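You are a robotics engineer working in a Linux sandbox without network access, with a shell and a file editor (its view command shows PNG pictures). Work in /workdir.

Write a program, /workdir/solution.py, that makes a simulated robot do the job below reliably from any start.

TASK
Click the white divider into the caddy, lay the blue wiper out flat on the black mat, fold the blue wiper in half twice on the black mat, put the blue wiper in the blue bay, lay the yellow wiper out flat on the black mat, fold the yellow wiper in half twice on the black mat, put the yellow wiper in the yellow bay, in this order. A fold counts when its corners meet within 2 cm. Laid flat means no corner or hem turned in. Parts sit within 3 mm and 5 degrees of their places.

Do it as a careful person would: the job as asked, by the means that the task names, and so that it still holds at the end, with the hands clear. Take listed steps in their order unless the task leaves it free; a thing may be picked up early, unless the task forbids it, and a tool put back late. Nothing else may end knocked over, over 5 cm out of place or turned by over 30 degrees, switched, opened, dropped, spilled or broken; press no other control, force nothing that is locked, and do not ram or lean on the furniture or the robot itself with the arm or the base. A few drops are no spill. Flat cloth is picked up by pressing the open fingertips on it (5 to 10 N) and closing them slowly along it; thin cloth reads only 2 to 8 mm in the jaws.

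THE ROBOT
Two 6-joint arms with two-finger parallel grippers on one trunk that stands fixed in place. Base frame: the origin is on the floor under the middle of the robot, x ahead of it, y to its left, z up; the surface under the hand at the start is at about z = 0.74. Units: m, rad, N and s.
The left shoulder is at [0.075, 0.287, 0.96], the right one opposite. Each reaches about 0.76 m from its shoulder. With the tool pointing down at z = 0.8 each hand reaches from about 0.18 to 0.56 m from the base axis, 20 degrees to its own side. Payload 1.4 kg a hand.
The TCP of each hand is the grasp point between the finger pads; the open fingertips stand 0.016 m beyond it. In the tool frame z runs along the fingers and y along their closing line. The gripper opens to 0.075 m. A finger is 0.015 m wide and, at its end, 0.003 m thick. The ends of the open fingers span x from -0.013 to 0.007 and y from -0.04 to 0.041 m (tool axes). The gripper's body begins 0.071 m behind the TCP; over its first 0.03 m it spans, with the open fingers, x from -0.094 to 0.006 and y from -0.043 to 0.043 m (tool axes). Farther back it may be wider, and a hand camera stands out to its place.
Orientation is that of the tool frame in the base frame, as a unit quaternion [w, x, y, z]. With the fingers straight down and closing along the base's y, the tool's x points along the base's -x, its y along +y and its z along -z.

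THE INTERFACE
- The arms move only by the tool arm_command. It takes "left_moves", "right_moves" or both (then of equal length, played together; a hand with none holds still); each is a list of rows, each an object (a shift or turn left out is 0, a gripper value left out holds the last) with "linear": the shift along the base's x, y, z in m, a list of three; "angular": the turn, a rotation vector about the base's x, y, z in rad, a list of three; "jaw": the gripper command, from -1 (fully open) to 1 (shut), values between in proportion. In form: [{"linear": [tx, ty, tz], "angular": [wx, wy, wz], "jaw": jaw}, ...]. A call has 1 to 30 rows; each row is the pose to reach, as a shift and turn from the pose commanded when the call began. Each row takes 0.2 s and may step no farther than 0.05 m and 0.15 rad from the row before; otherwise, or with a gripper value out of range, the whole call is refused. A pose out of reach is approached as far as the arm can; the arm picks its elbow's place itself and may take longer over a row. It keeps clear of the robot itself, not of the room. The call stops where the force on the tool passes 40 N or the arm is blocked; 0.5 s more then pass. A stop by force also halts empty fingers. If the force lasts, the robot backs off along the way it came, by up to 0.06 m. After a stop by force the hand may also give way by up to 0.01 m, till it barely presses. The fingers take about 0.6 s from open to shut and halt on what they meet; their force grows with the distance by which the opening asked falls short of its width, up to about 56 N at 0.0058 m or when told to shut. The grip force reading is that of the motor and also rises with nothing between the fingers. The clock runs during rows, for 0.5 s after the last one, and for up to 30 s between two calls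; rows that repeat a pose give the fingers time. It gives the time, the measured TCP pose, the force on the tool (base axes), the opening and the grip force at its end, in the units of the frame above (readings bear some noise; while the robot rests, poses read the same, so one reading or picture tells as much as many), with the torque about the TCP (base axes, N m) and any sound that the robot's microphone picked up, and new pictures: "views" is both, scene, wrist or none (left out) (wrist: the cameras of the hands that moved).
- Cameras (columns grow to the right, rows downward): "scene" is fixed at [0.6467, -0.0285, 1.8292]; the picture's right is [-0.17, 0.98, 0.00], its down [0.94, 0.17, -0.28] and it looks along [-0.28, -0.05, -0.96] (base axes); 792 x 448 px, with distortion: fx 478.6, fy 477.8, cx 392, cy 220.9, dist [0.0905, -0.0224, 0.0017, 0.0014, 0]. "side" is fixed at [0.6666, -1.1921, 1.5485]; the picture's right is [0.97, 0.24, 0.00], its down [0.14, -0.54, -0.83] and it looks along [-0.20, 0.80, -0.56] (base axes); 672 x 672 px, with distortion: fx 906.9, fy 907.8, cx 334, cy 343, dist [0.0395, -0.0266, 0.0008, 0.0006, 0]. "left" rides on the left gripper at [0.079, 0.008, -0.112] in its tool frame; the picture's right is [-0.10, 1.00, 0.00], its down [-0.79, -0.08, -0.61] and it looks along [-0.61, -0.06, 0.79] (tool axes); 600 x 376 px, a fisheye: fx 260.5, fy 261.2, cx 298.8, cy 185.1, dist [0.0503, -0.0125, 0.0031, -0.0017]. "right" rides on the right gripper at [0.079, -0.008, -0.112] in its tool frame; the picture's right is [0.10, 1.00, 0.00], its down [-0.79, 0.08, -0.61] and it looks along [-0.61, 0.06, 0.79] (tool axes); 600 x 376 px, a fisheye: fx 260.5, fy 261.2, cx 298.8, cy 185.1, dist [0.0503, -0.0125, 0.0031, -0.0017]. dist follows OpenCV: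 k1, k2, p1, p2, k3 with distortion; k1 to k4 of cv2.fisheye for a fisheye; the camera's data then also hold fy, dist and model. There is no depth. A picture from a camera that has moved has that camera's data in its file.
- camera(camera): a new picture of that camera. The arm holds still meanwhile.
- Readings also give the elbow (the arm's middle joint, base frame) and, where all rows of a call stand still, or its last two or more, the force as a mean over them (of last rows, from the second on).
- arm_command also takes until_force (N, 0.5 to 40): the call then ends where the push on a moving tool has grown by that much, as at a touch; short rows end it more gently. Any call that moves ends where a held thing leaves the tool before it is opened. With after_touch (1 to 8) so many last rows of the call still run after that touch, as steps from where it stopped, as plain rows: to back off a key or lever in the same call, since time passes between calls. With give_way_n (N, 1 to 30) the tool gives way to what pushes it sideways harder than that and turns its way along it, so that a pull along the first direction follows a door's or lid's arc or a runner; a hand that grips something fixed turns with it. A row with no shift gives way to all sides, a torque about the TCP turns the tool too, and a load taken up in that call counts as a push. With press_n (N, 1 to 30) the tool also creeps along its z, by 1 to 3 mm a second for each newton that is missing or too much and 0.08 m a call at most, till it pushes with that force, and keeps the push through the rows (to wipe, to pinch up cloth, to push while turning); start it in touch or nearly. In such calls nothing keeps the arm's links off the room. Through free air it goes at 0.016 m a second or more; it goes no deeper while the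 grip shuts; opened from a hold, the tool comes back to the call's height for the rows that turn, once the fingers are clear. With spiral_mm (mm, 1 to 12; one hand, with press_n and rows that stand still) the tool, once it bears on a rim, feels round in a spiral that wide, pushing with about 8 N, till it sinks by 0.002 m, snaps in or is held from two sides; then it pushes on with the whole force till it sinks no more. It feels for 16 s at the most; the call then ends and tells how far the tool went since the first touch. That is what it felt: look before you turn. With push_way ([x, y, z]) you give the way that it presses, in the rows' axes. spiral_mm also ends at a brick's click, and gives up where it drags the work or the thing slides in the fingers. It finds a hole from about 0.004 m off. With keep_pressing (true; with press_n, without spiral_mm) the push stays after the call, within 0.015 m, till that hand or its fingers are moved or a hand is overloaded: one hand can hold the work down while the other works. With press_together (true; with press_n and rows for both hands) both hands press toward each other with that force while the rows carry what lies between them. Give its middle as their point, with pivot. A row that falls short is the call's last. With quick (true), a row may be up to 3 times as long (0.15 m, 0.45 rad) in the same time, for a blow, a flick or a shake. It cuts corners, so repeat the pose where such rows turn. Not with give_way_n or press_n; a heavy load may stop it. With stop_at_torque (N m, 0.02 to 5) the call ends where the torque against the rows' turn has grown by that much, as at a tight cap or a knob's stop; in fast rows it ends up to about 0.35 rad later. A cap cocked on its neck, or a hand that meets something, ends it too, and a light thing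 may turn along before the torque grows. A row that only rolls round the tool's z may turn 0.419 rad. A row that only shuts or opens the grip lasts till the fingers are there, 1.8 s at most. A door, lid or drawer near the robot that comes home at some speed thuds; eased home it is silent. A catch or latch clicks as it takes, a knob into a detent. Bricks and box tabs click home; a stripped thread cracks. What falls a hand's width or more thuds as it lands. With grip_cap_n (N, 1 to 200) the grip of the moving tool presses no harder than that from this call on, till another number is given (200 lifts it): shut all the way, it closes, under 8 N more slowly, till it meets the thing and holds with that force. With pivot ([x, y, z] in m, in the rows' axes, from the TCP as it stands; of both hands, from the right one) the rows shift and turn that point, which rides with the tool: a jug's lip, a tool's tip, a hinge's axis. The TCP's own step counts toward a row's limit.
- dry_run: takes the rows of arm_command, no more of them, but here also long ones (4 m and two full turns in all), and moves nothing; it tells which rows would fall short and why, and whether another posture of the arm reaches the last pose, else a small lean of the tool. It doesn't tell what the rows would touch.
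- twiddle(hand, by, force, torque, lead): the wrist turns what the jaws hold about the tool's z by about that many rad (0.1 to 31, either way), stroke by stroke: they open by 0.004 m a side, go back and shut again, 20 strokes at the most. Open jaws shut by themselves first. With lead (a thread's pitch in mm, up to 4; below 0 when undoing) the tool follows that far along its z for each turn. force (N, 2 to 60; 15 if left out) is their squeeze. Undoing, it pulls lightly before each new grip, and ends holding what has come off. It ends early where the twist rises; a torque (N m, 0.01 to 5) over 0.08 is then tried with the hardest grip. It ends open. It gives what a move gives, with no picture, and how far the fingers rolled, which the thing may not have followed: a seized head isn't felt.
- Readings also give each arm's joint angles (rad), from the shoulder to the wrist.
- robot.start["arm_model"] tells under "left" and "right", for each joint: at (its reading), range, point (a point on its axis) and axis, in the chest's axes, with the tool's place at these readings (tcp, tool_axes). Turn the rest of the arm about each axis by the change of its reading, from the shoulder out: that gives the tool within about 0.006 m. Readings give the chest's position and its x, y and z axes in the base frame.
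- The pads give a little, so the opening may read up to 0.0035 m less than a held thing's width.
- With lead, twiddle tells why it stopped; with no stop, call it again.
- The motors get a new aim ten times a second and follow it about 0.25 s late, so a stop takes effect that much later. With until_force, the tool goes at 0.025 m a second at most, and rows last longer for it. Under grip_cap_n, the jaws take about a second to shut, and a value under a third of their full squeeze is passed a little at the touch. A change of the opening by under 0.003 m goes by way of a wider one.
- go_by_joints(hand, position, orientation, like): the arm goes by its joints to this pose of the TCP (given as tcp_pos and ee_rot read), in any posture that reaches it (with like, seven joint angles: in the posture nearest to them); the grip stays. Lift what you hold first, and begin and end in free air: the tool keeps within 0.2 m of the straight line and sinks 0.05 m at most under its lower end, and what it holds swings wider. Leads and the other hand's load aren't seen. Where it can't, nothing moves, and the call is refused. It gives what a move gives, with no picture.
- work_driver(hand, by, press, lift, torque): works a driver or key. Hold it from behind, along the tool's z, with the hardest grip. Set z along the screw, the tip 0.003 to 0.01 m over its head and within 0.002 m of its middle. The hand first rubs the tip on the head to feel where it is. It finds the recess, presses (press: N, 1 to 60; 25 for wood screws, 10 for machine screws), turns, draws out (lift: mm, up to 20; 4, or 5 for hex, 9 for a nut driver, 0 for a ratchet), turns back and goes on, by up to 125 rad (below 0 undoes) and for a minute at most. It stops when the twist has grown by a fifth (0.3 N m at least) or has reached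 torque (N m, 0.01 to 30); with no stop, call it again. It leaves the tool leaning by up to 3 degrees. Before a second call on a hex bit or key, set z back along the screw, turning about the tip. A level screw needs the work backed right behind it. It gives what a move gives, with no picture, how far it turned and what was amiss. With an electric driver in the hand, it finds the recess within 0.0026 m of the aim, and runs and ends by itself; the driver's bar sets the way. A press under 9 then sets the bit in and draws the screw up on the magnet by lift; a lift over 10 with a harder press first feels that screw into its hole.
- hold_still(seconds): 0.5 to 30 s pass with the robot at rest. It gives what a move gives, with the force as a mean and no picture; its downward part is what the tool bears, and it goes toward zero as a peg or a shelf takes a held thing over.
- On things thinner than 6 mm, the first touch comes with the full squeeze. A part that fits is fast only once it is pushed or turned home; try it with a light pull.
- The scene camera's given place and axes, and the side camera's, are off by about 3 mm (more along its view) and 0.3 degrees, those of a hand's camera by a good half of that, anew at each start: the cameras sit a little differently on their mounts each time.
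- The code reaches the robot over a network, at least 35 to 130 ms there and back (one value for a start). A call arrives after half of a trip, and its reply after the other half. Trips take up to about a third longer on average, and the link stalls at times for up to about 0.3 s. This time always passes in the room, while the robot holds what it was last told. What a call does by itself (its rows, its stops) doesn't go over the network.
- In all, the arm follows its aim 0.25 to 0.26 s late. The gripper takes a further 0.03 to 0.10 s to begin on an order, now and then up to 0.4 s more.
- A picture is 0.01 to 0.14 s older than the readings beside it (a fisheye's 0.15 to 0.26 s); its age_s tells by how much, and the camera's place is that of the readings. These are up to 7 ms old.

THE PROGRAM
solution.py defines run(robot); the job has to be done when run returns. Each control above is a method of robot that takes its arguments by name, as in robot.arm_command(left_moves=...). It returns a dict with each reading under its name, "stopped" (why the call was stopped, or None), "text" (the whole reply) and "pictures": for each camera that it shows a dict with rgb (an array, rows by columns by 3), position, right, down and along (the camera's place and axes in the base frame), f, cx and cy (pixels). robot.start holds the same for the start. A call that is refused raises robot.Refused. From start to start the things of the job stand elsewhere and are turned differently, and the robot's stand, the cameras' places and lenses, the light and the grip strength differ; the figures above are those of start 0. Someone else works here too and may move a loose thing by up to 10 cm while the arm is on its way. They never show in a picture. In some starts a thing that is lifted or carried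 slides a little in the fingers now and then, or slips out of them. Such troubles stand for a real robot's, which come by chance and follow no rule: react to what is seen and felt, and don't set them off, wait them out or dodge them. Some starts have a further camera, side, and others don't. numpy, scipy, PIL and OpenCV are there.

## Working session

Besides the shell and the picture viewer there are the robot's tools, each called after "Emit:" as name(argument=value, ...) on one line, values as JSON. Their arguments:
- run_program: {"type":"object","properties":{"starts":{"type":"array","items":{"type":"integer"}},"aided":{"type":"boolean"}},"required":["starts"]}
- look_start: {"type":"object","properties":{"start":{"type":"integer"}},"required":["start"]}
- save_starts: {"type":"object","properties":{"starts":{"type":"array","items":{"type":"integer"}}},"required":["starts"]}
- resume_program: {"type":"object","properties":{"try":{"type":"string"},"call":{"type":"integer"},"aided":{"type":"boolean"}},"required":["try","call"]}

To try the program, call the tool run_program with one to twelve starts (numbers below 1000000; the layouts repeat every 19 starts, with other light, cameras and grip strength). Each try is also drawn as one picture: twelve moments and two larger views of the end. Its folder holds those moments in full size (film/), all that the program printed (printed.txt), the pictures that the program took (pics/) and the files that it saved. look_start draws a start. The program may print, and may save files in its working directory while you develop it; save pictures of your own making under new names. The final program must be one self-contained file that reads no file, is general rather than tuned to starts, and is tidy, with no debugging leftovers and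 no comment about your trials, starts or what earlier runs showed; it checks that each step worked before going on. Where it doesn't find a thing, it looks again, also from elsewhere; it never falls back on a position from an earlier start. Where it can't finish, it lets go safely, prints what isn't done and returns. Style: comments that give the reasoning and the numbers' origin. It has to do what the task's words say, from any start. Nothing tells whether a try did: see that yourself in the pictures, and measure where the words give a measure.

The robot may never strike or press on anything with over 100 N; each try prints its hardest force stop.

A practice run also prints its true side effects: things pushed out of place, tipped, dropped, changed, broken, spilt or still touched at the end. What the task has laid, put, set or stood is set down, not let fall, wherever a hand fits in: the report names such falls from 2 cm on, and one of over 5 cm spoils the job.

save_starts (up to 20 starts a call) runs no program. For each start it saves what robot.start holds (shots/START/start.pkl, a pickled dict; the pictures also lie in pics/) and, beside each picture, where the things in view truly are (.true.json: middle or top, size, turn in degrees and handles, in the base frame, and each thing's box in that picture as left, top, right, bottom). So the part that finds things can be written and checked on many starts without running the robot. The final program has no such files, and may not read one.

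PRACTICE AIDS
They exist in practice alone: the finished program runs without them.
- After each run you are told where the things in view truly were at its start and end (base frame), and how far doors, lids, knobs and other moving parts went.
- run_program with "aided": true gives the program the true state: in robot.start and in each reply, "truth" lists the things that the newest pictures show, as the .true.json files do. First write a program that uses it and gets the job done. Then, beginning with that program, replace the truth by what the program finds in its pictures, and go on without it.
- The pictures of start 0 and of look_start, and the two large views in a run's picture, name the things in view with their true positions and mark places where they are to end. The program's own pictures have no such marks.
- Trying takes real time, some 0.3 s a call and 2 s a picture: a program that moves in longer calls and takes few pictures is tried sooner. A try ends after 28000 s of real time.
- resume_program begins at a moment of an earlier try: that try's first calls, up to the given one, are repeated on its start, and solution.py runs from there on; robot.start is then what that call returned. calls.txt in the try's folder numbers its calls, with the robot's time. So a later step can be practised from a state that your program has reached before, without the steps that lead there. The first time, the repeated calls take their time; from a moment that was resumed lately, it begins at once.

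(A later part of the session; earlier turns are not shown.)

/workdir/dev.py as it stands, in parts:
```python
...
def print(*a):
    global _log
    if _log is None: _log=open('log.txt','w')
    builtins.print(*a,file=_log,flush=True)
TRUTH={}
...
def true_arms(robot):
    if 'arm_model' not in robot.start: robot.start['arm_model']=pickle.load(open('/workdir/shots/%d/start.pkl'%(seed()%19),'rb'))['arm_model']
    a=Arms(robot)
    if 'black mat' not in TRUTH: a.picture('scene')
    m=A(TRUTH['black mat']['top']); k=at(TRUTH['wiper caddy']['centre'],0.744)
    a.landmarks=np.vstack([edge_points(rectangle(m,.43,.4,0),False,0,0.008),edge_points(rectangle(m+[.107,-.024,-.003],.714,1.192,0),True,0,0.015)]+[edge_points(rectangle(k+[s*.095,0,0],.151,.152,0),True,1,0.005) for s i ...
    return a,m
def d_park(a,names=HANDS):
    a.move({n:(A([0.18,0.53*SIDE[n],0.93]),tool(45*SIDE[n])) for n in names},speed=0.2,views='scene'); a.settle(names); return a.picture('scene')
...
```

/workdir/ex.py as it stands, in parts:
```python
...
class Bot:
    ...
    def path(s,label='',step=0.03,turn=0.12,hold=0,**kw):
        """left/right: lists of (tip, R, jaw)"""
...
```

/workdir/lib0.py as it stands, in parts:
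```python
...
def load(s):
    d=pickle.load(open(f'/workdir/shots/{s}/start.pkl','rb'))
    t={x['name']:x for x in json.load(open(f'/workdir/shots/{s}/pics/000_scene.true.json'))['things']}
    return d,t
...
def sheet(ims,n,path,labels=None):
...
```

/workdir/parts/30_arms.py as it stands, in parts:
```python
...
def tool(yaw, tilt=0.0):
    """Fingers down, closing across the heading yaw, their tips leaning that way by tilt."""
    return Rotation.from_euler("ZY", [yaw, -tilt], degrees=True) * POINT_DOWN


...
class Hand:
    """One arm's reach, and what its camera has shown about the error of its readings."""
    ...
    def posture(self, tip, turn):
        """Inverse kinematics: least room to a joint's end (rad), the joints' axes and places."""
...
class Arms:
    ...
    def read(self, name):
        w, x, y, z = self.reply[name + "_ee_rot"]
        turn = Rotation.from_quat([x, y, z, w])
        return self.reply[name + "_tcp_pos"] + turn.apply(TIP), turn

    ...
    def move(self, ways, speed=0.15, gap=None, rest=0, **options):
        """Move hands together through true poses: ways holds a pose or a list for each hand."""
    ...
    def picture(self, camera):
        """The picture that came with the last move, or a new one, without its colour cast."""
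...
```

View /workdir/tmp/a.png

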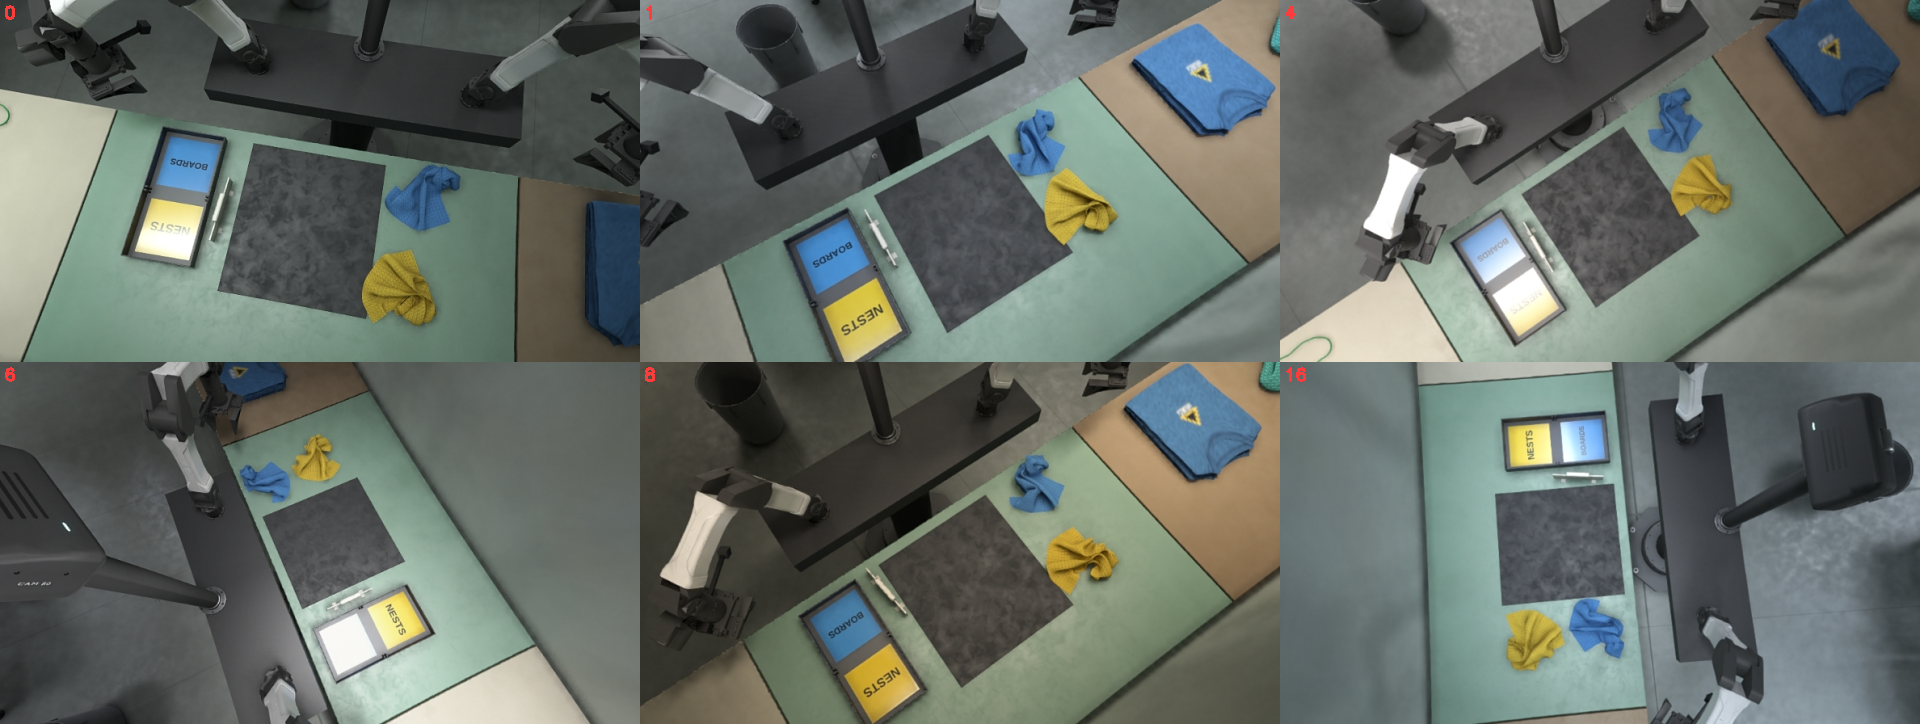

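View /workdir/tmp/b.png

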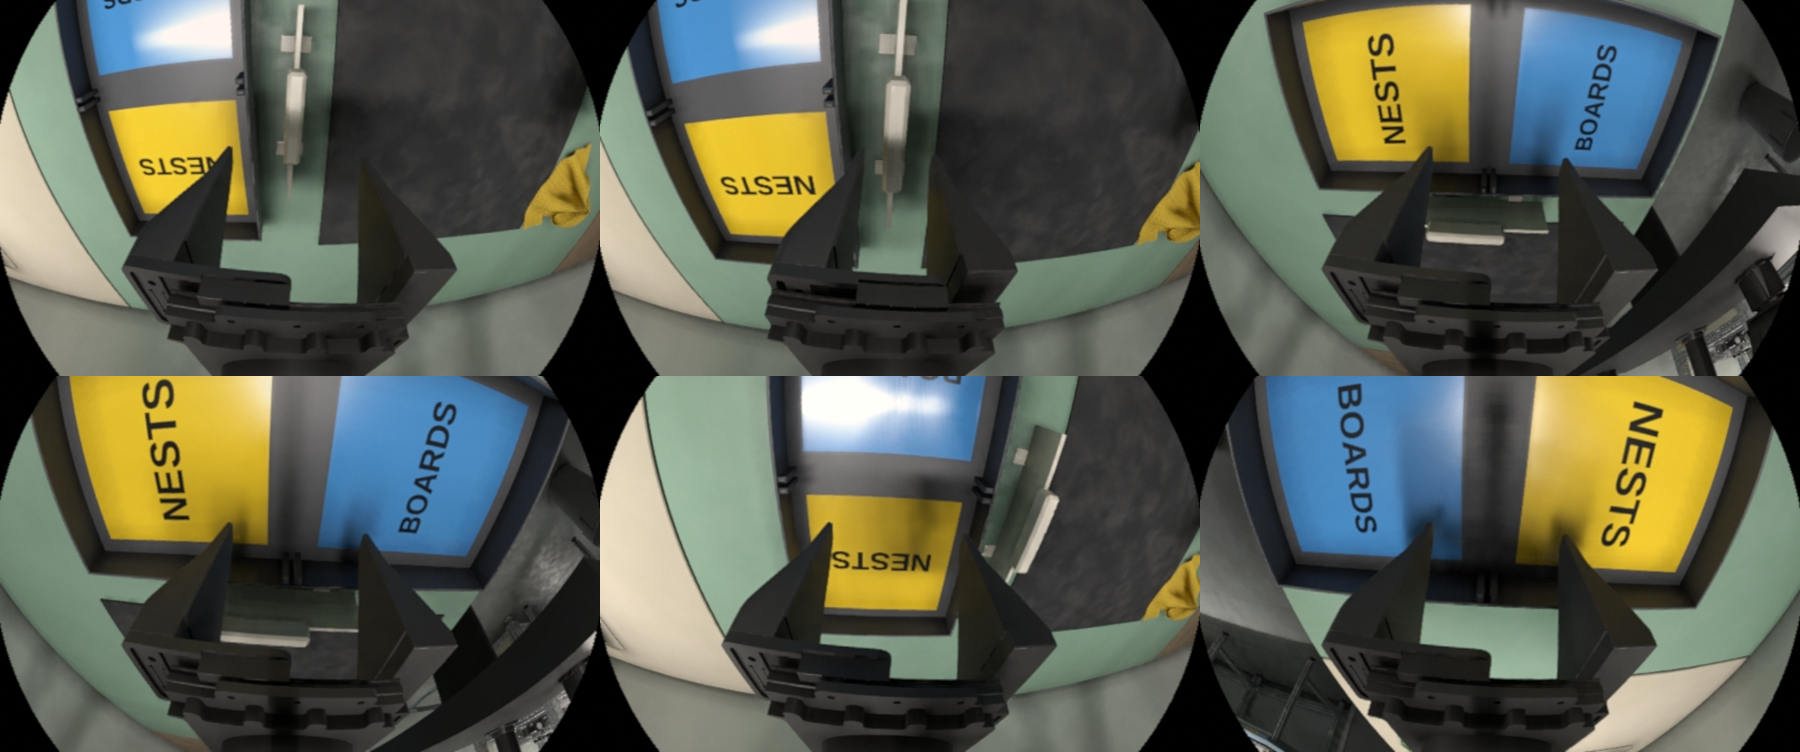

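```bash
cd /workdir; cat > t1.py <<'E'
from dev import *
from builtins import print
import lib0
def crop(n,x,y,r,k): 
    im=cv2.imread(f'runs/002_start0/pics/{n}_right.png')[:,:,::-1][max(y-r,0):y+r,x-r*3//2:x+r*3//2]; return np.clip(255*(cv2.resize(im,(450,300),interpolation=cv2.INTER_CUBIC)/255.)**0.6,0,255).astype(np.uint8)
ims=[crop('010',290,195,30,5),crop('013',385,112,30,5),crop('013',187,108,30,5),crop('013',425,130,85,5)]
im=cv2.imread('shots/0/pics/000_side.png')[:,:,::-1][420:520,270:420]; ims.append(cv2.resize(im,(450,300),interpolation=cv2.INTER_CUBIC))
ims+= [crop('008',290,215,50,5),crop('016',288,205,30,5),crop('002',297,60,60,5)]
lib0.sheet(ims,4,'tmp/a.png')
for s in range(19):
    d,t=lib0.load(s); h=Hand('right',d); D=t['white divider']; K=t['wiper caddy']
    p=at(D['centre'],0.787); k=at(K['centre'],0.787)
    print(s,D['centre'][:2],D['yaw'],K['centre'][:2],K['yaw'],' '.join('%d:%.2f/%.2f'%(tl,h.posture(p+0.055*UP,tool(D['yaw'],tl))[0],h.posture(k+0.05*UP,tool(-90,tl))[0]) for tl in(-10,0,10,20)), '+90 %.2f'%h.posture(k+0.05*UP,tool(90,0))[0])
E
python3 t1.py
```

```text
0 [0.473, -0.329] -3.0 [0.45, -0.46] -90.0 -10:0.06/0.34 0:0.39/0.46 10:0.68/0.57 20:0.97/0.66 +90 0.19
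1 [0.438, -0.227] 1.0 [0.5, -0.36] -90.0 -10:0.21/0.36 0:0.48/0.42 10:0.74/0.46 20:1.00/0.48 +90 0.45
2 [0.424, -0.333] 2.0 [0.45, -0.46] -90.0 -10:0.27/0.34 0:0.53/0.46 10:0.78/0.57 20:1.03/0.66 +90 0.19
3 [0.37, -0.37] 0.0 [0.4, -0.51] -90.0 -10:0.41/0.35 0:0.62/0.51 10:0.84/0.65 20:0.84/0.78 +90 0.03
4 [0.428, -0.382] -3.0 [0.45, -0.51] -90.0 -10:0.24/0.20 0:0.50/0.38 10:0.76/0.53 20:1.01/0.66 +90 0.08
5 [0.347, -0.28] 1.0 [0.4, -0.41] -90.0 -10:0.46/0.53 0:0.66/0.62 10:0.87/0.69 20:0.72/0.74 +90 0.29
6 [0.374, -0.18] 0.0 [0.4, -0.31] -90.0 -10:0.37/0.64 0:0.59/0.64 10:0.81/0.54 20:0.93/0.45 +90 0.58
7 [0.396, -0.275] 0.0 [0.45, -0.41] -90.0 -10:0.35/0.43 0:0.59/0.52 10:0.82/0.59 20:0.92/0.64 +90 0.31
8 [0.345, -0.264] 7.0 [0.45, -0.41] -90.0 -10:0.46/0.43 0:0.67/0.52 10:0.87/0.59 20:0.72/0.64 +90 0.31
9 [0.377, -0.279] -4.0 [0.4, -0.41] -90.0 -10:0.40/0.53 0:0.62/0.62 10:0.84/0.69 20:0.84/0.74 +90 0.29
10 [0.292, -0.375] -179.0 [0.4, -0.51] -90.0 -10:-0.63/0.35 0:-0.69/0.51 10:-0.75/0.65 20:-0.80/0.78 +90 0.03
11 [0.37, -0.22] 0.0 [0.4, -0.36] -90.0 -10:0.40/0.59 0:0.62/0.65 10:0.84/0.68 20:0.85/0.60 +90 0.43
12 [0.416, -0.331] -1.0 [0.45, -0.46] -90.0 -10:0.30/0.34 0:0.55/0.46 10:0.79/0.57 20:1.01/0.66 +90 0.19
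13 [0.445, -0.379] -2.0 [0.45, -0.51] -90.0 -10:0.17/0.20 0:0.46/0.38 10:0.73/0.53 20:0.99/0.66 +90 0.08
14 [0.412, -0.226] 3.0 [0.45, -0.36] -90.0 -10:0.29/0.50 0:0.54/0.55 10:0.79/0.59 20:1.02/0.59 +90 0.44
15 [0.467, -0.18] 1.0 [0.45, -0.31] -90.0 -10:0.01/0.56 0:0.36/0.57 10:0.65/0.54 20:0.93/0.45 +90 0.57
16 [0.431, -0.219] 173.0 [0.5, -0.36] -90.0 -10:-0.67/0.36 0:-0.71/0.42 10:-0.74/0.46 20:-0.78/0.48 +90 0.45
17 [0.452, -0.275] -2.0 [0.45, -0.41] -90.0 -10:0.17/0.43 0:0.46/0.52 10:0.73/0.59 20:1.00/0.64 +90 0.31
18 [0.493, -0.229] 6.0 [0.5, -0.36] -90.0 -10:-0.30/0.36 0:0.30/0.42 10:0.62/0.46 20:0.92/0.48 +90 0.45
```

View /workdir/tmp/a.png

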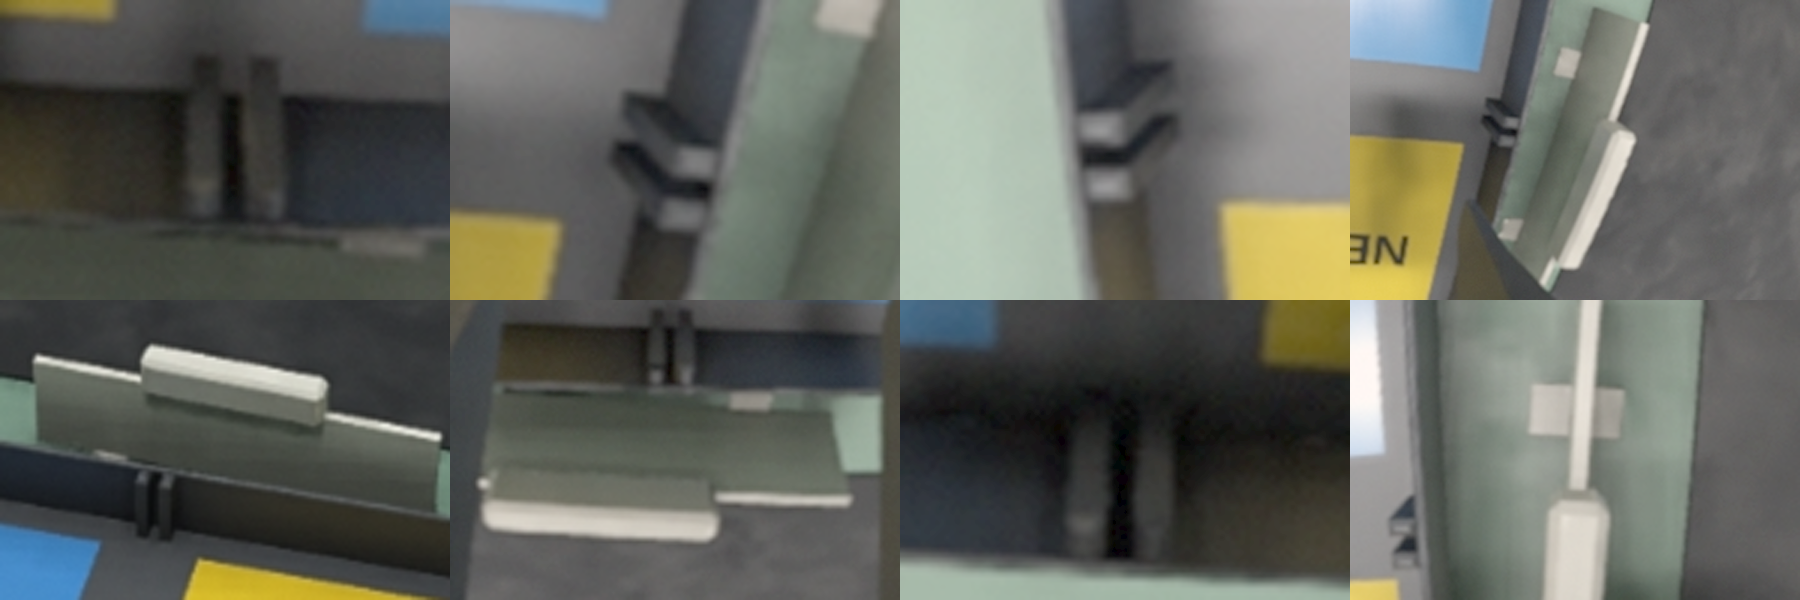

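```bash
cd /workdir; cat > solution.py <<'E'
import sys; sys.path.insert(0,'/workdir')
from dev import *
@guard
def run(robot):
    a,m=true_arms(robot); c=d_park(a); out={'start':{k:v for k,v in robot.start.items() if k!='pictures'},'scene':c,'truth':dict(TRUTH)}
    D=TRUTH['white divider']; p=at(D['centre'],0.787)
    a.move({'right':(p+0.085*UP,tool(0,4)),'left':(at(m,0.85)+[-0.08,0.2,0],tool(0))},gap=0.075,rest=2,views='wrist')
    for h in HANDS: out[h]=a.picture(h); out[h+'_read']=a.read(h)
    for k in('scene','left','right'): out[k]['rgb']=out[k]['rgb'].astype(np.uint8)
    out['truth2']=dict(TRUTH)
    pickle.dump(out,open('park.pkl','wb'))
E
cat > parts/40_bench.py <<'E'
E
```

```text
(no output)
```

Emit:
run_program(starts=[19,20,21,22,23,24,25,26,27,28,29,30], aided=true)

```text
start 19: the program ran to its end; ended at 7 s after 2 calls; force stops 0; side effects: none; picture: runs/052_start19/film.png
truly, at the start (base frame, m): white divider middle [0.473, -0.329, 0.771], turned -3.0 degrees; blue wiper middle [0.311, 0.233, 0.759], its own corners [[0.251, 0.325, 0.741], [0.273, 0.221, 0.741], [0.31, 0.146, 0.741], [0.39, 0.306, 0.743]], 31% lying open; black mat top [0.47, -0.09, 0.743], turned -90.0 degrees; blue bay top [0.356, -0.46, 0.744], turned -90.0 degrees; yellow wiper middle [0.608, 0.206, 0.757], its own corners [[0.574, 0.253, 0.741], [0.655, 0.202, 0.741], [0.692, 0.13, 0.741], [0.486, 0.208, 0.741]], 33% lying open; yellow bay top [0.544, -0.46, 0.744], turned -90.0 degrees; wiper caddy middle [0.45, -0.46, 0.758], turned -90.0 degrees
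truly, at the end (base frame, m): white divider middle [0.473, -0.329, 0.771], turned -3.0 degrees; blue wiper middle [0.311, 0.233, 0.759], its own corners [[0.251, 0.325, 0.741], [0.273, 0.221, 0.741], [0.31, 0.146, 0.741], [0.39, 0.306, 0.743]], 31% lying open; black mat top [0.47, -0.09, 0.743], turned -90.0 degrees; blue bay top [0.356, -0.46, 0.744], turned -90.0 degrees; yellow wiper middle [0.608, 0.206, 0.757], its own corners [[0.574, 0.253, 0.741], [0.655, 0.202, 0.741], [0.692, 0.13, 0.741], [0.486, 0.208, 0.741]], 33% lying open; yellow bay top [0.544, -0.46, 0.744], turned -90.0 degrees; wiper caddy middle [0.45, -0.46, 0.758], turned -90.0 degrees

start 20: the program ran to its end; ended at 7 s after 2 calls; force stops 0; side effects: none; picture: runs/052_start20/film.png
truly, at the start (base frame, m): white divider middle [0.438, -0.227, 0.771], turned 1.0 degrees; blue wiper middle [0.395, 0.321, 0.76], its own corners [[0.341, 0.409, 0.741], [0.361, 0.308, 0.741], [0.394, 0.225, 0.741], [0.461, 0.392, 0.743]], 31% lying open; black mat top [0.52, 0.01, 0.743], turned -90.0 degrees; blue bay top [0.406, -0.36, 0.744], turned -90.0 degrees; yellow wiper middle [0.654, 0.312, 0.756], its own corners [[0.636, 0.361, 0.741], [0.703, 0.306, 0.741], [0.707, 0.198, 0.75], [0.52, 0.35, 0.741]], 36% lying open; yellow bay top [0.594, -0.36, 0.744], turned -90.0 degrees; wiper caddy middle [0.5, -0.36, 0.758], turned -90.0 degrees
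truly, at the end (base frame, m): white divider middle [0.438, -0.227, 0.771], turned 1.0 degrees; blue wiper middle [0.395, 0.321, 0.76], its own corners [[0.341, 0.409, 0.741], [0.361, 0.308, 0.741], [0.394, 0.225, 0.741], [0.461, 0.392, 0.743]], 31% lying open; black mat top [0.52, 0.01, 0.743], turned -90.0 degrees; blue bay top [0.406, -0.36, 0.744], turned -90.0 degrees; yellow wiper middle [0.654, 0.312, 0.756], its own corners [[0.636, 0.361, 0.741], [0.703, 0.306, 0.741], [0.707, 0.198, 0.75], [0.52, 0.35, 0.741]], 36% lying open; yellow bay top [0.594, -0.36, 0.744], turned -90.0 degrees; wiper caddy middle [0.5, -0.36, 0.758], turned -90.0 degrees

start 21: the program ran to its end; ended at 7 s after 2 calls; force stops 0; side effects: none; picture: runs/052_start21/film.png
truly, at the start (base frame, m): white divider middle [0.424, -0.333, 0.771], turned 2.0 degrees; blue wiper middle [0.321, 0.248, 0.762], its own corners [[0.276, 0.338, 0.741], [0.282, 0.236, 0.741], [0.331, 0.142, 0.741], [0.39, 0.315, 0.743]], 30% lying open; black mat top [0.47, -0.09, 0.743], turned -90.0 degrees; blue bay top [0.356, -0.46, 0.744], turned -90.0 degrees; yellow wiper middle [0.576, 0.195, 0.758], its own corners [[0.566, 0.26, 0.741], [0.625, 0.181, 0.741], [0.621, 0.081, 0.744], [0.458, 0.233, 0.741]], 33% lying open; yellow bay top [0.544, -0.46, 0.744], turned -90.0 degrees; wiper caddy middle [0.45, -0.46, 0.758], turned -90.0 degrees
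truly, at the end (base frame, m): white divider middle [0.424, -0.333, 0.771], turned 2.0 degrees; blue wiper middle [0.321, 0.248, 0.762], its own corners [[0.276, 0.338, 0.741], [0.282, 0.236, 0.741], [0.331, 0.142, 0.741], [0.39, 0.315, 0.743]], 30% lying open; black mat top [0.47, -0.09, 0.743], turned -90.0 degrees; blue bay top [0.356, -0.46, 0.744], turned -90.0 degrees; yellow wiper middle [0.576, 0.195, 0.758], its own corners [[0.566, 0.26, 0.741], [0.625, 0.181, 0.741], [0.621, 0.081, 0.744], [0.458, 0.233, 0.741]], 33% lying open; yellow bay top [0.544, -0.46, 0.744], turned -90.0 degrees; wiper caddy middle [0.45, -0.46, 0.758], turned -90.0 degrees

start 22: the program ran to its end; ended at 8 s after 2 calls; force stops 0; side effects: none; picture: runs/052_start22/film.png
truly, at the start (base frame, m): white divider middle [0.37, -0.37, 0.771], turned 0.0 degrees; blue wiper middle [0.247, 0.204, 0.76], its own corners [[0.194, 0.272, 0.741], [0.202, 0.175, 0.741], [0.285, 0.087, 0.741], [0.32, 0.271, 0.743]], 30% lying open; black mat top [0.42, -0.14, 0.743], turned -90.0 degrees; blue bay top [0.306, -0.51, 0.744], turned -90.0 degrees; yellow wiper middle [0.544, 0.17, 0.757], its own corners [[0.505, 0.233, 0.741], [0.6, 0.185, 0.741], [0.614, 0.068, 0.748], [0.411, 0.177, 0.741]], 36% lying open; yellow bay top [0.494, -0.51, 0.744], turned -90.0 degrees; wiper caddy middle [0.4, -0.51, 0.758], turned -90.0 degrees
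truly, at the end (base frame, m): white divider middle [0.37, -0.37, 0.771], turned 0.0 degrees; blue wiper middle [0.247, 0.204, 0.76], its own corners [[0.194, 0.272, 0.741], [0.202, 0.175, 0.741], [0.285, 0.087, 0.741], [0.32, 0.271, 0.743]], 30% lying open; black mat top [0.42, -0.14, 0.743], turned -90.0 degrees; blue bay top [0.306, -0.51, 0.744], turned -90.0 degrees; yellow wiper middle [0.544, 0.17, 0.757], its own corners [[0.505, 0.233, 0.741], [0.6, 0.185, 0.741], [0.614, 0.068, 0.748], [0.411, 0.177, 0.741]], 36% lying open; yellow bay top [0.494, -0.51, 0.744], turned -90.0 degrees; wiper caddy middle [0.4, -0.51, 0.758], turned -90.0 degrees

start 23: the program ran to its end; ended at 8 s after 2 calls; force stops 0; side effects: none; picture: runs/052_start23/film.png
truly, at the start (base frame, m): white divider middle [0.428, -0.382, 0.771], turned -3.0 degrees; blue wiper middle [0.319, 0.212, 0.76], its own corners [[0.259, 0.302, 0.741], [0.279, 0.21, 0.741], [0.308, 0.121, 0.741], [0.396, 0.278, 0.743]], 29% lying open; black mat top [0.47, -0.14, 0.743], turned -90.0 degrees; blue bay top [0.356, -0.51, 0.744], turned -90.0 degrees; yellow wiper middle [0.588, 0.162, 0.758], its own corners [[0.612, 0.222, 0.743], [0.636, 0.136, 0.741], [0.6, 0.046, 0.745], [0.488, 0.24, 0.741]], 32% lying open; yellow bay top [0.544, -0.51, 0.744], turned -90.0 degrees; wiper caddy middle [0.45, -0.51, 0.758], turned -90.0 degrees
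truly, at the end (base frame, m): white divider middle [0.428, -0.382, 0.771], turned -3.0 degrees; blue wiper middle [0.319, 0.212, 0.76], its own corners [[0.259, 0.302, 0.741], [0.279, 0.21, 0.741], [0.308, 0.121, 0.741], [0.396, 0.278, 0.743]], 29% lying open; black mat top [0.47, -0.14, 0.743], turned -90.0 degrees; blue bay top [0.356, -0.51, 0.744], turned -90.0 degrees; yellow wiper middle [0.588, 0.162, 0.758], its own corners [[0.612, 0.222, 0.743], [0.636, 0.136, 0.741], [0.6, 0.046, 0.745], [0.488, 0.24, 0.741]], 32% lying open; yellow bay top [0.544, -0.51, 0.744], turned -90.0 degrees; wiper caddy middle [0.45, -0.51, 0.758], turned -90.0 degrees

start 24: the program ran to its end; ended at 7 s after 2 calls; force stops 0; side effects: none; picture: runs/052_start24/film.png
truly, at the start (base frame, m): white divider middle [0.347, -0.28, 0.771], turned 1.0 degrees; blue wiper middle [0.259, 0.297, 0.759], its own corners [[0.196, 0.389, 0.741], [0.236, 0.291, 0.741], [0.297, 0.195, 0.741], [0.31, 0.388, 0.743]], 31% lying open; black mat top [0.42, -0.04, 0.743], turned -90.0 degrees; blue bay top [0.306, -0.41, 0.744], turned -90.0 degrees; yellow wiper middle [0.544, 0.201, 0.758], its own corners [[0.528, 0.255, 0.746], [0.593, 0.209, 0.741], [0.62, 0.108, 0.745], [0.427, 0.216, 0.741]], 33% lying open; yellow bay top [0.494, -0.41, 0.744], turned -90.0 degrees; wiper caddy middle [0.4, -0.41, 0.758], turned -90.0 degrees
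truly, at the end (base frame, m): white divider middle [0.347, -0.28, 0.771], turned 1.0 degrees; blue wiper middle [0.259, 0.297, 0.759], its own corners [[0.196, 0.389, 0.741], [0.236, 0.291, 0.741], [0.297, 0.195, 0.741], [0.31, 0.388, 0.743]], 31% lying open; black mat top [0.42, -0.04, 0.743], turned -90.0 degrees; blue bay top [0.306, -0.41, 0.744], turned -90.0 degrees; yellow wiper middle [0.544, 0.201, 0.758], its own corners [[0.528, 0.255, 0.746], [0.593, 0.209, 0.741], [0.62, 0.108, 0.745], [0.427, 0.216, 0.741]], 33% lying open; yellow bay top [0.494, -0.41, 0.744], turned -90.0 degrees; wiper caddy middle [0.4, -0.41, 0.758], turned -90.0 degrees

start 25: the program ran to its end; ended at 7 s after 2 calls; force stops 0; side effects: none; picture: runs/052_start25/film.png
truly, at the start (base frame, m): white divider middle [0.374, -0.18, 0.771], turned 0.0 degrees; blue wiper middle [0.258, 0.406, 0.758], its own corners [[0.194, 0.498, 0.741], [0.236, 0.398, 0.741], [0.264, 0.302, 0.741], [0.332, 0.482, 0.743]], 32% lying open; black mat top [0.42, 0.06, 0.743], turned -90.0 degrees; blue bay top [0.306, -0.31, 0.744], turned -90.0 degrees; yellow wiper middle [0.522, 0.423, 0.757], its own corners [[0.493, 0.494, 0.741], [0.582, 0.436, 0.741], [0.597, 0.344, 0.741], [0.404, 0.427, 0.741]], 34% lying open; yellow bay top [0.494, -0.31, 0.744], turned -90.0 degrees; wiper caddy middle [0.4, -0.31, 0.758], turned -90.0 degrees
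truly, at the end (base frame, m): white divider middle [0.374, -0.18, 0.771], turned 0.0 degrees; blue wiper middle [0.258, 0.406, 0.758], its own corners [[0.194, 0.498, 0.741], [0.236, 0.398, 0.741], [0.264, 0.302, 0.741], [0.332, 0.482, 0.743]], 32% lying open; black mat top [0.42, 0.06, 0.743], turned -90.0 degrees; blue bay top [0.306, -0.31, 0.744], turned -90.0 degrees; yellow wiper middle [0.522, 0.423, 0.757], its own corners [[0.493, 0.494, 0.741], [0.582, 0.436, 0.741], [0.597, 0.344, 0.741], [0.404, 0.427, 0.741]], 34% lying open; yellow bay top [0.494, -0.31, 0.744], turned -90.0 degrees; wiper caddy middle [0.4, -0.31, 0.758], turned -90.0 degrees

start 26: the program ran to its end; ended at 7 s after 2 calls; force stops 0; side effects: none; picture: runs/052_start26/film.png
truly, at the start (base frame, m): white divider middle [0.396, -0.275, 0.771], turned 0.0 degrees; blue wiper middle [0.325, 0.29, 0.763], its own corners [[0.246, 0.356, 0.741], [0.298, 0.286, 0.741], [0.316, 0.213, 0.741], [0.419, 0.348, 0.744]], 26% lying open; black mat top [0.47, -0.04, 0.743], turned -90.0 degrees; blue bay top [0.356, -0.41, 0.744], turned -90.0 degrees; yellow wiper middle [0.635, 0.287, 0.757], its own corners [[0.626, 0.358, 0.741], [0.681, 0.268, 0.741], [0.664, 0.173, 0.745], [0.512, 0.341, 0.741]], 35% lying open; yellow bay top [0.544, -0.41, 0.744], turned -90.0 degrees; wiper caddy middle [0.45, -0.41, 0.758], turned -90.0 degrees
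truly, at the end (base frame, m): white divider middle [0.396, -0.275, 0.771], turned 0.0 degrees; blue wiper middle [0.325, 0.29, 0.763], its own corners [[0.246, 0.356, 0.741], [0.298, 0.286, 0.741], [0.316, 0.213, 0.741], [0.419, 0.348, 0.744]], 26% lying open; black mat top [0.47, -0.04, 0.743], turned -90.0 degrees; blue bay top [0.356, -0.41, 0.744], turned -90.0 degrees; yellow wiper middle [0.635, 0.287, 0.757], its own corners [[0.626, 0.358, 0.741], [0.681, 0.268, 0.741], [0.664, 0.173, 0.745], [0.512, 0.341, 0.741]], 35% lying open; yellow bay top [0.544, -0.41, 0.744], turned -90.0 degrees; wiper caddy middle [0.45, -0.41, 0.758], turned -90.0 degrees

start 27: the program ran to its end; ended at 7 s after 2 calls; force stops 0; side effects: none; picture: runs/052_start27/film.png
truly, at the start (base frame, m): white divider middle [0.345, -0.264, 0.771], turned 7.0 degrees; blue wiper middle [0.308, 0.305, 0.761], its own corners [[0.249, 0.395, 0.741], [0.286, 0.303, 0.741], [0.305, 0.217, 0.741], [0.375, 0.382, 0.743]], 28% lying open; black mat top [0.47, -0.04, 0.743], turned -90.0 degrees; blue bay top [0.356, -0.41, 0.744], turned -90.0 degrees; yellow wiper middle [0.604, 0.276, 0.757], its own corners [[0.594, 0.358, 0.741], [0.662, 0.286, 0.741], [0.656, 0.169, 0.743], [0.496, 0.314, 0.741]], 33% lying open; yellow bay top [0.544, -0.41, 0.744], turned -90.0 degrees; wiper caddy middle [0.45, -0.41, 0.758], turned -90.0 degrees
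truly, at the end (base frame, m): white divider middle [0.345, -0.264, 0.771], turned 7.0 degrees; blue wiper middle [0.308, 0.305, 0.761], its own corners [[0.249, 0.395, 0.741], [0.286, 0.303, 0.741], [0.305, 0.217, 0.741], [0.375, 0.382, 0.743]], 28% lying open; black mat top [0.47, -0.04, 0.743], turned -90.0 degrees; blue bay top [0.356, -0.41, 0.744], turned -90.0 degrees; yellow wiper middle [0.604, 0.276, 0.757], its own corners [[0.594, 0.358, 0.741], [0.662, 0.286, 0.741], [0.656, 0.169, 0.743], [0.496, 0.314, 0.741]], 33% lying open; yellow bay top [0.544, -0.41, 0.744], turned -90.0 degrees; wiper caddy middle [0.45, -0.41, 0.758], turned -90.0 degrees

start 28: the program ran to its end; ended at 7 s after 2 calls; force stops 0; side effects: none; picture: runs/052_start28/film.png
truly, at the start (base frame, m): white divider middle [0.377, -0.279, 0.771], turned -4.0 degrees; blue wiper middle [0.295, 0.271, 0.76], its own corners [[0.241, 0.359, 0.741], [0.261, 0.258, 0.741], [0.294, 0.175, 0.741], [0.361, 0.342, 0.743]], 31% lying open; black mat top [0.42, -0.04, 0.743], turned -90.0 degrees; blue bay top [0.306, -0.41, 0.744], turned -90.0 degrees; yellow wiper middle [0.573, 0.25, 0.757], its own corners [[0.564, 0.323, 0.741], [0.629, 0.239, 0.741], [0.614, 0.137, 0.744], [0.459, 0.299, 0.741]], 35% lying open; yellow bay top [0.494, -0.41, 0.744], turned -90.0 degrees; wiper caddy middle [0.4, -0.41, 0.758], turned -90.0 degrees
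truly, at the end (base frame, m): white divider middle [0.377, -0.279, 0.771], turned -4.0 degrees; blue wiper middle [0.295, 0.271, 0.76], its own corners [[0.241, 0.359, 0.741], [0.261, 0.258, 0.741], [0.294, 0.175, 0.741], [0.361, 0.342, 0.743]], 31% lying open; black mat top [0.42, -0.04, 0.743], turned -90.0 degrees; blue bay top [0.306, -0.41, 0.744], turned -90.0 degrees; yellow wiper middle [0.573, 0.25, 0.757], its own corners [[0.564, 0.323, 0.741], [0.629, 0.239, 0.741], [0.614, 0.137, 0.744], [0.459, 0.299, 0.741]], 35% lying open; yellow bay top [0.494, -0.41, 0.744], turned -90.0 degrees; wiper caddy middle [0.4, -0.41, 0.758], turned -90.0 degrees

start 29: the program ran to its end; ended at 8 s after 2 calls; force stops 0; side effects: none; picture: runs/052_start29/film.png
truly, at the start (base frame, m): white divider middle [0.292, -0.375, 0.771], turned -179.0 degrees; blue wiper middle [0.279, 0.178, 0.761], its own corners [[0.22, 0.261, 0.741], [0.244, 0.174, 0.741], [0.274, 0.081, 0.741], [0.348, 0.257, 0.743]], 31% lying open; black mat top [0.42, -0.14, 0.743], turned -90.0 degrees; blue bay top [0.306, -0.51, 0.744], turned -90.0 degrees; yellow wiper middle [0.552, 0.156, 0.757], its own corners [[0.547, 0.228, 0.741], [0.605, 0.148, 0.741], [0.592, 0.043, 0.744], [0.429, 0.215, 0.741]], 36% lying open; yellow bay top [0.494, -0.51, 0.744], turned -90.0 degrees; wiper caddy middle [0.4, -0.51, 0.758], turned -90.0 degrees
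truly, at the end (base frame, m): white divider middle [0.292, -0.375, 0.771], turned -179.0 degrees; blue wiper middle [0.279, 0.178, 0.761], its own corners [[0.22, 0.261, 0.741], [0.244, 0.174, 0.741], [0.274, 0.081, 0.741], [0.348, 0.257, 0.743]], 31% lying open; black mat top [0.42, -0.14, 0.743], turned -90.0 degrees; blue bay top [0.306, -0.51, 0.744], turned -90.0 degrees; yellow wiper middle [0.552, 0.156, 0.757], its own corners [[0.547, 0.228, 0.741], [0.605, 0.148, 0.741], [0.592, 0.043, 0.744], [0.429, 0.215, 0.741]], 36% lying open; yellow bay top [0.494, -0.51, 0.744], turned -90.0 degrees; wiper caddy middle [0.4, -0.51, 0.758], turned -90.0 degrees

start 30: the program ran to its end; ended at 7 s after 2 calls; force stops 0; side effects: none; picture: runs/052_start30/film.png
truly, at the start (base frame, m): white divider middle [0.37, -0.22, 0.771], turned 0.0 degrees; blue wiper middle [0.295, 0.321, 0.76], its own corners [[0.241, 0.409, 0.741], [0.261, 0.308, 0.741], [0.294, 0.225, 0.741], [0.361, 0.392, 0.743]], 31% lying open; black mat top [0.42, 0.01, 0.743], turned -90.0 degrees; blue bay top [0.306, -0.36, 0.744], turned -90.0 degrees; yellow wiper middle [0.557, 0.359, 0.758], its own corners [[0.553, 0.424, 0.742], [0.609, 0.351, 0.741], [0.625, 0.281, 0.741], [0.429, 0.354, 0.741]], 32% lying open; yellow bay top [0.494, -0.36, 0.744], turned -90.0 degrees; wiper caddy middle [0.4, -0.36, 0.758], turned -90.0 degrees
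truly, at the end (base frame, m): white divider middle [0.37, -0.22, 0.771], turned 0.0 degrees; blue wiper middle [0.295, 0.321, 0.76], its own corners [[0.241, 0.409, 0.741], [0.261, 0.308, 0.741], [0.294, 0.225, 0.741], [0.361, 0.392, 0.743]], 31% lying open; black mat top [0.42, 0.01, 0.743], turned -90.0 degrees; blue bay top [0.306, -0.36, 0.744], turned -90.0 degrees; yellow wiper middle [0.557, 0.359, 0.758], its own corners [[0.553, 0.424, 0.742], [0.609, 0.351, 0.741], [0.625, 0.281, 0.741], [0.429, 0.354, 0.741]], 32% lying open; yellow bay top [0.494, -0.36, 0.744], turned -90.0 degrees; wiper caddy middle [0.4, -0.36, 0.758], turned -90.0 degrees
```

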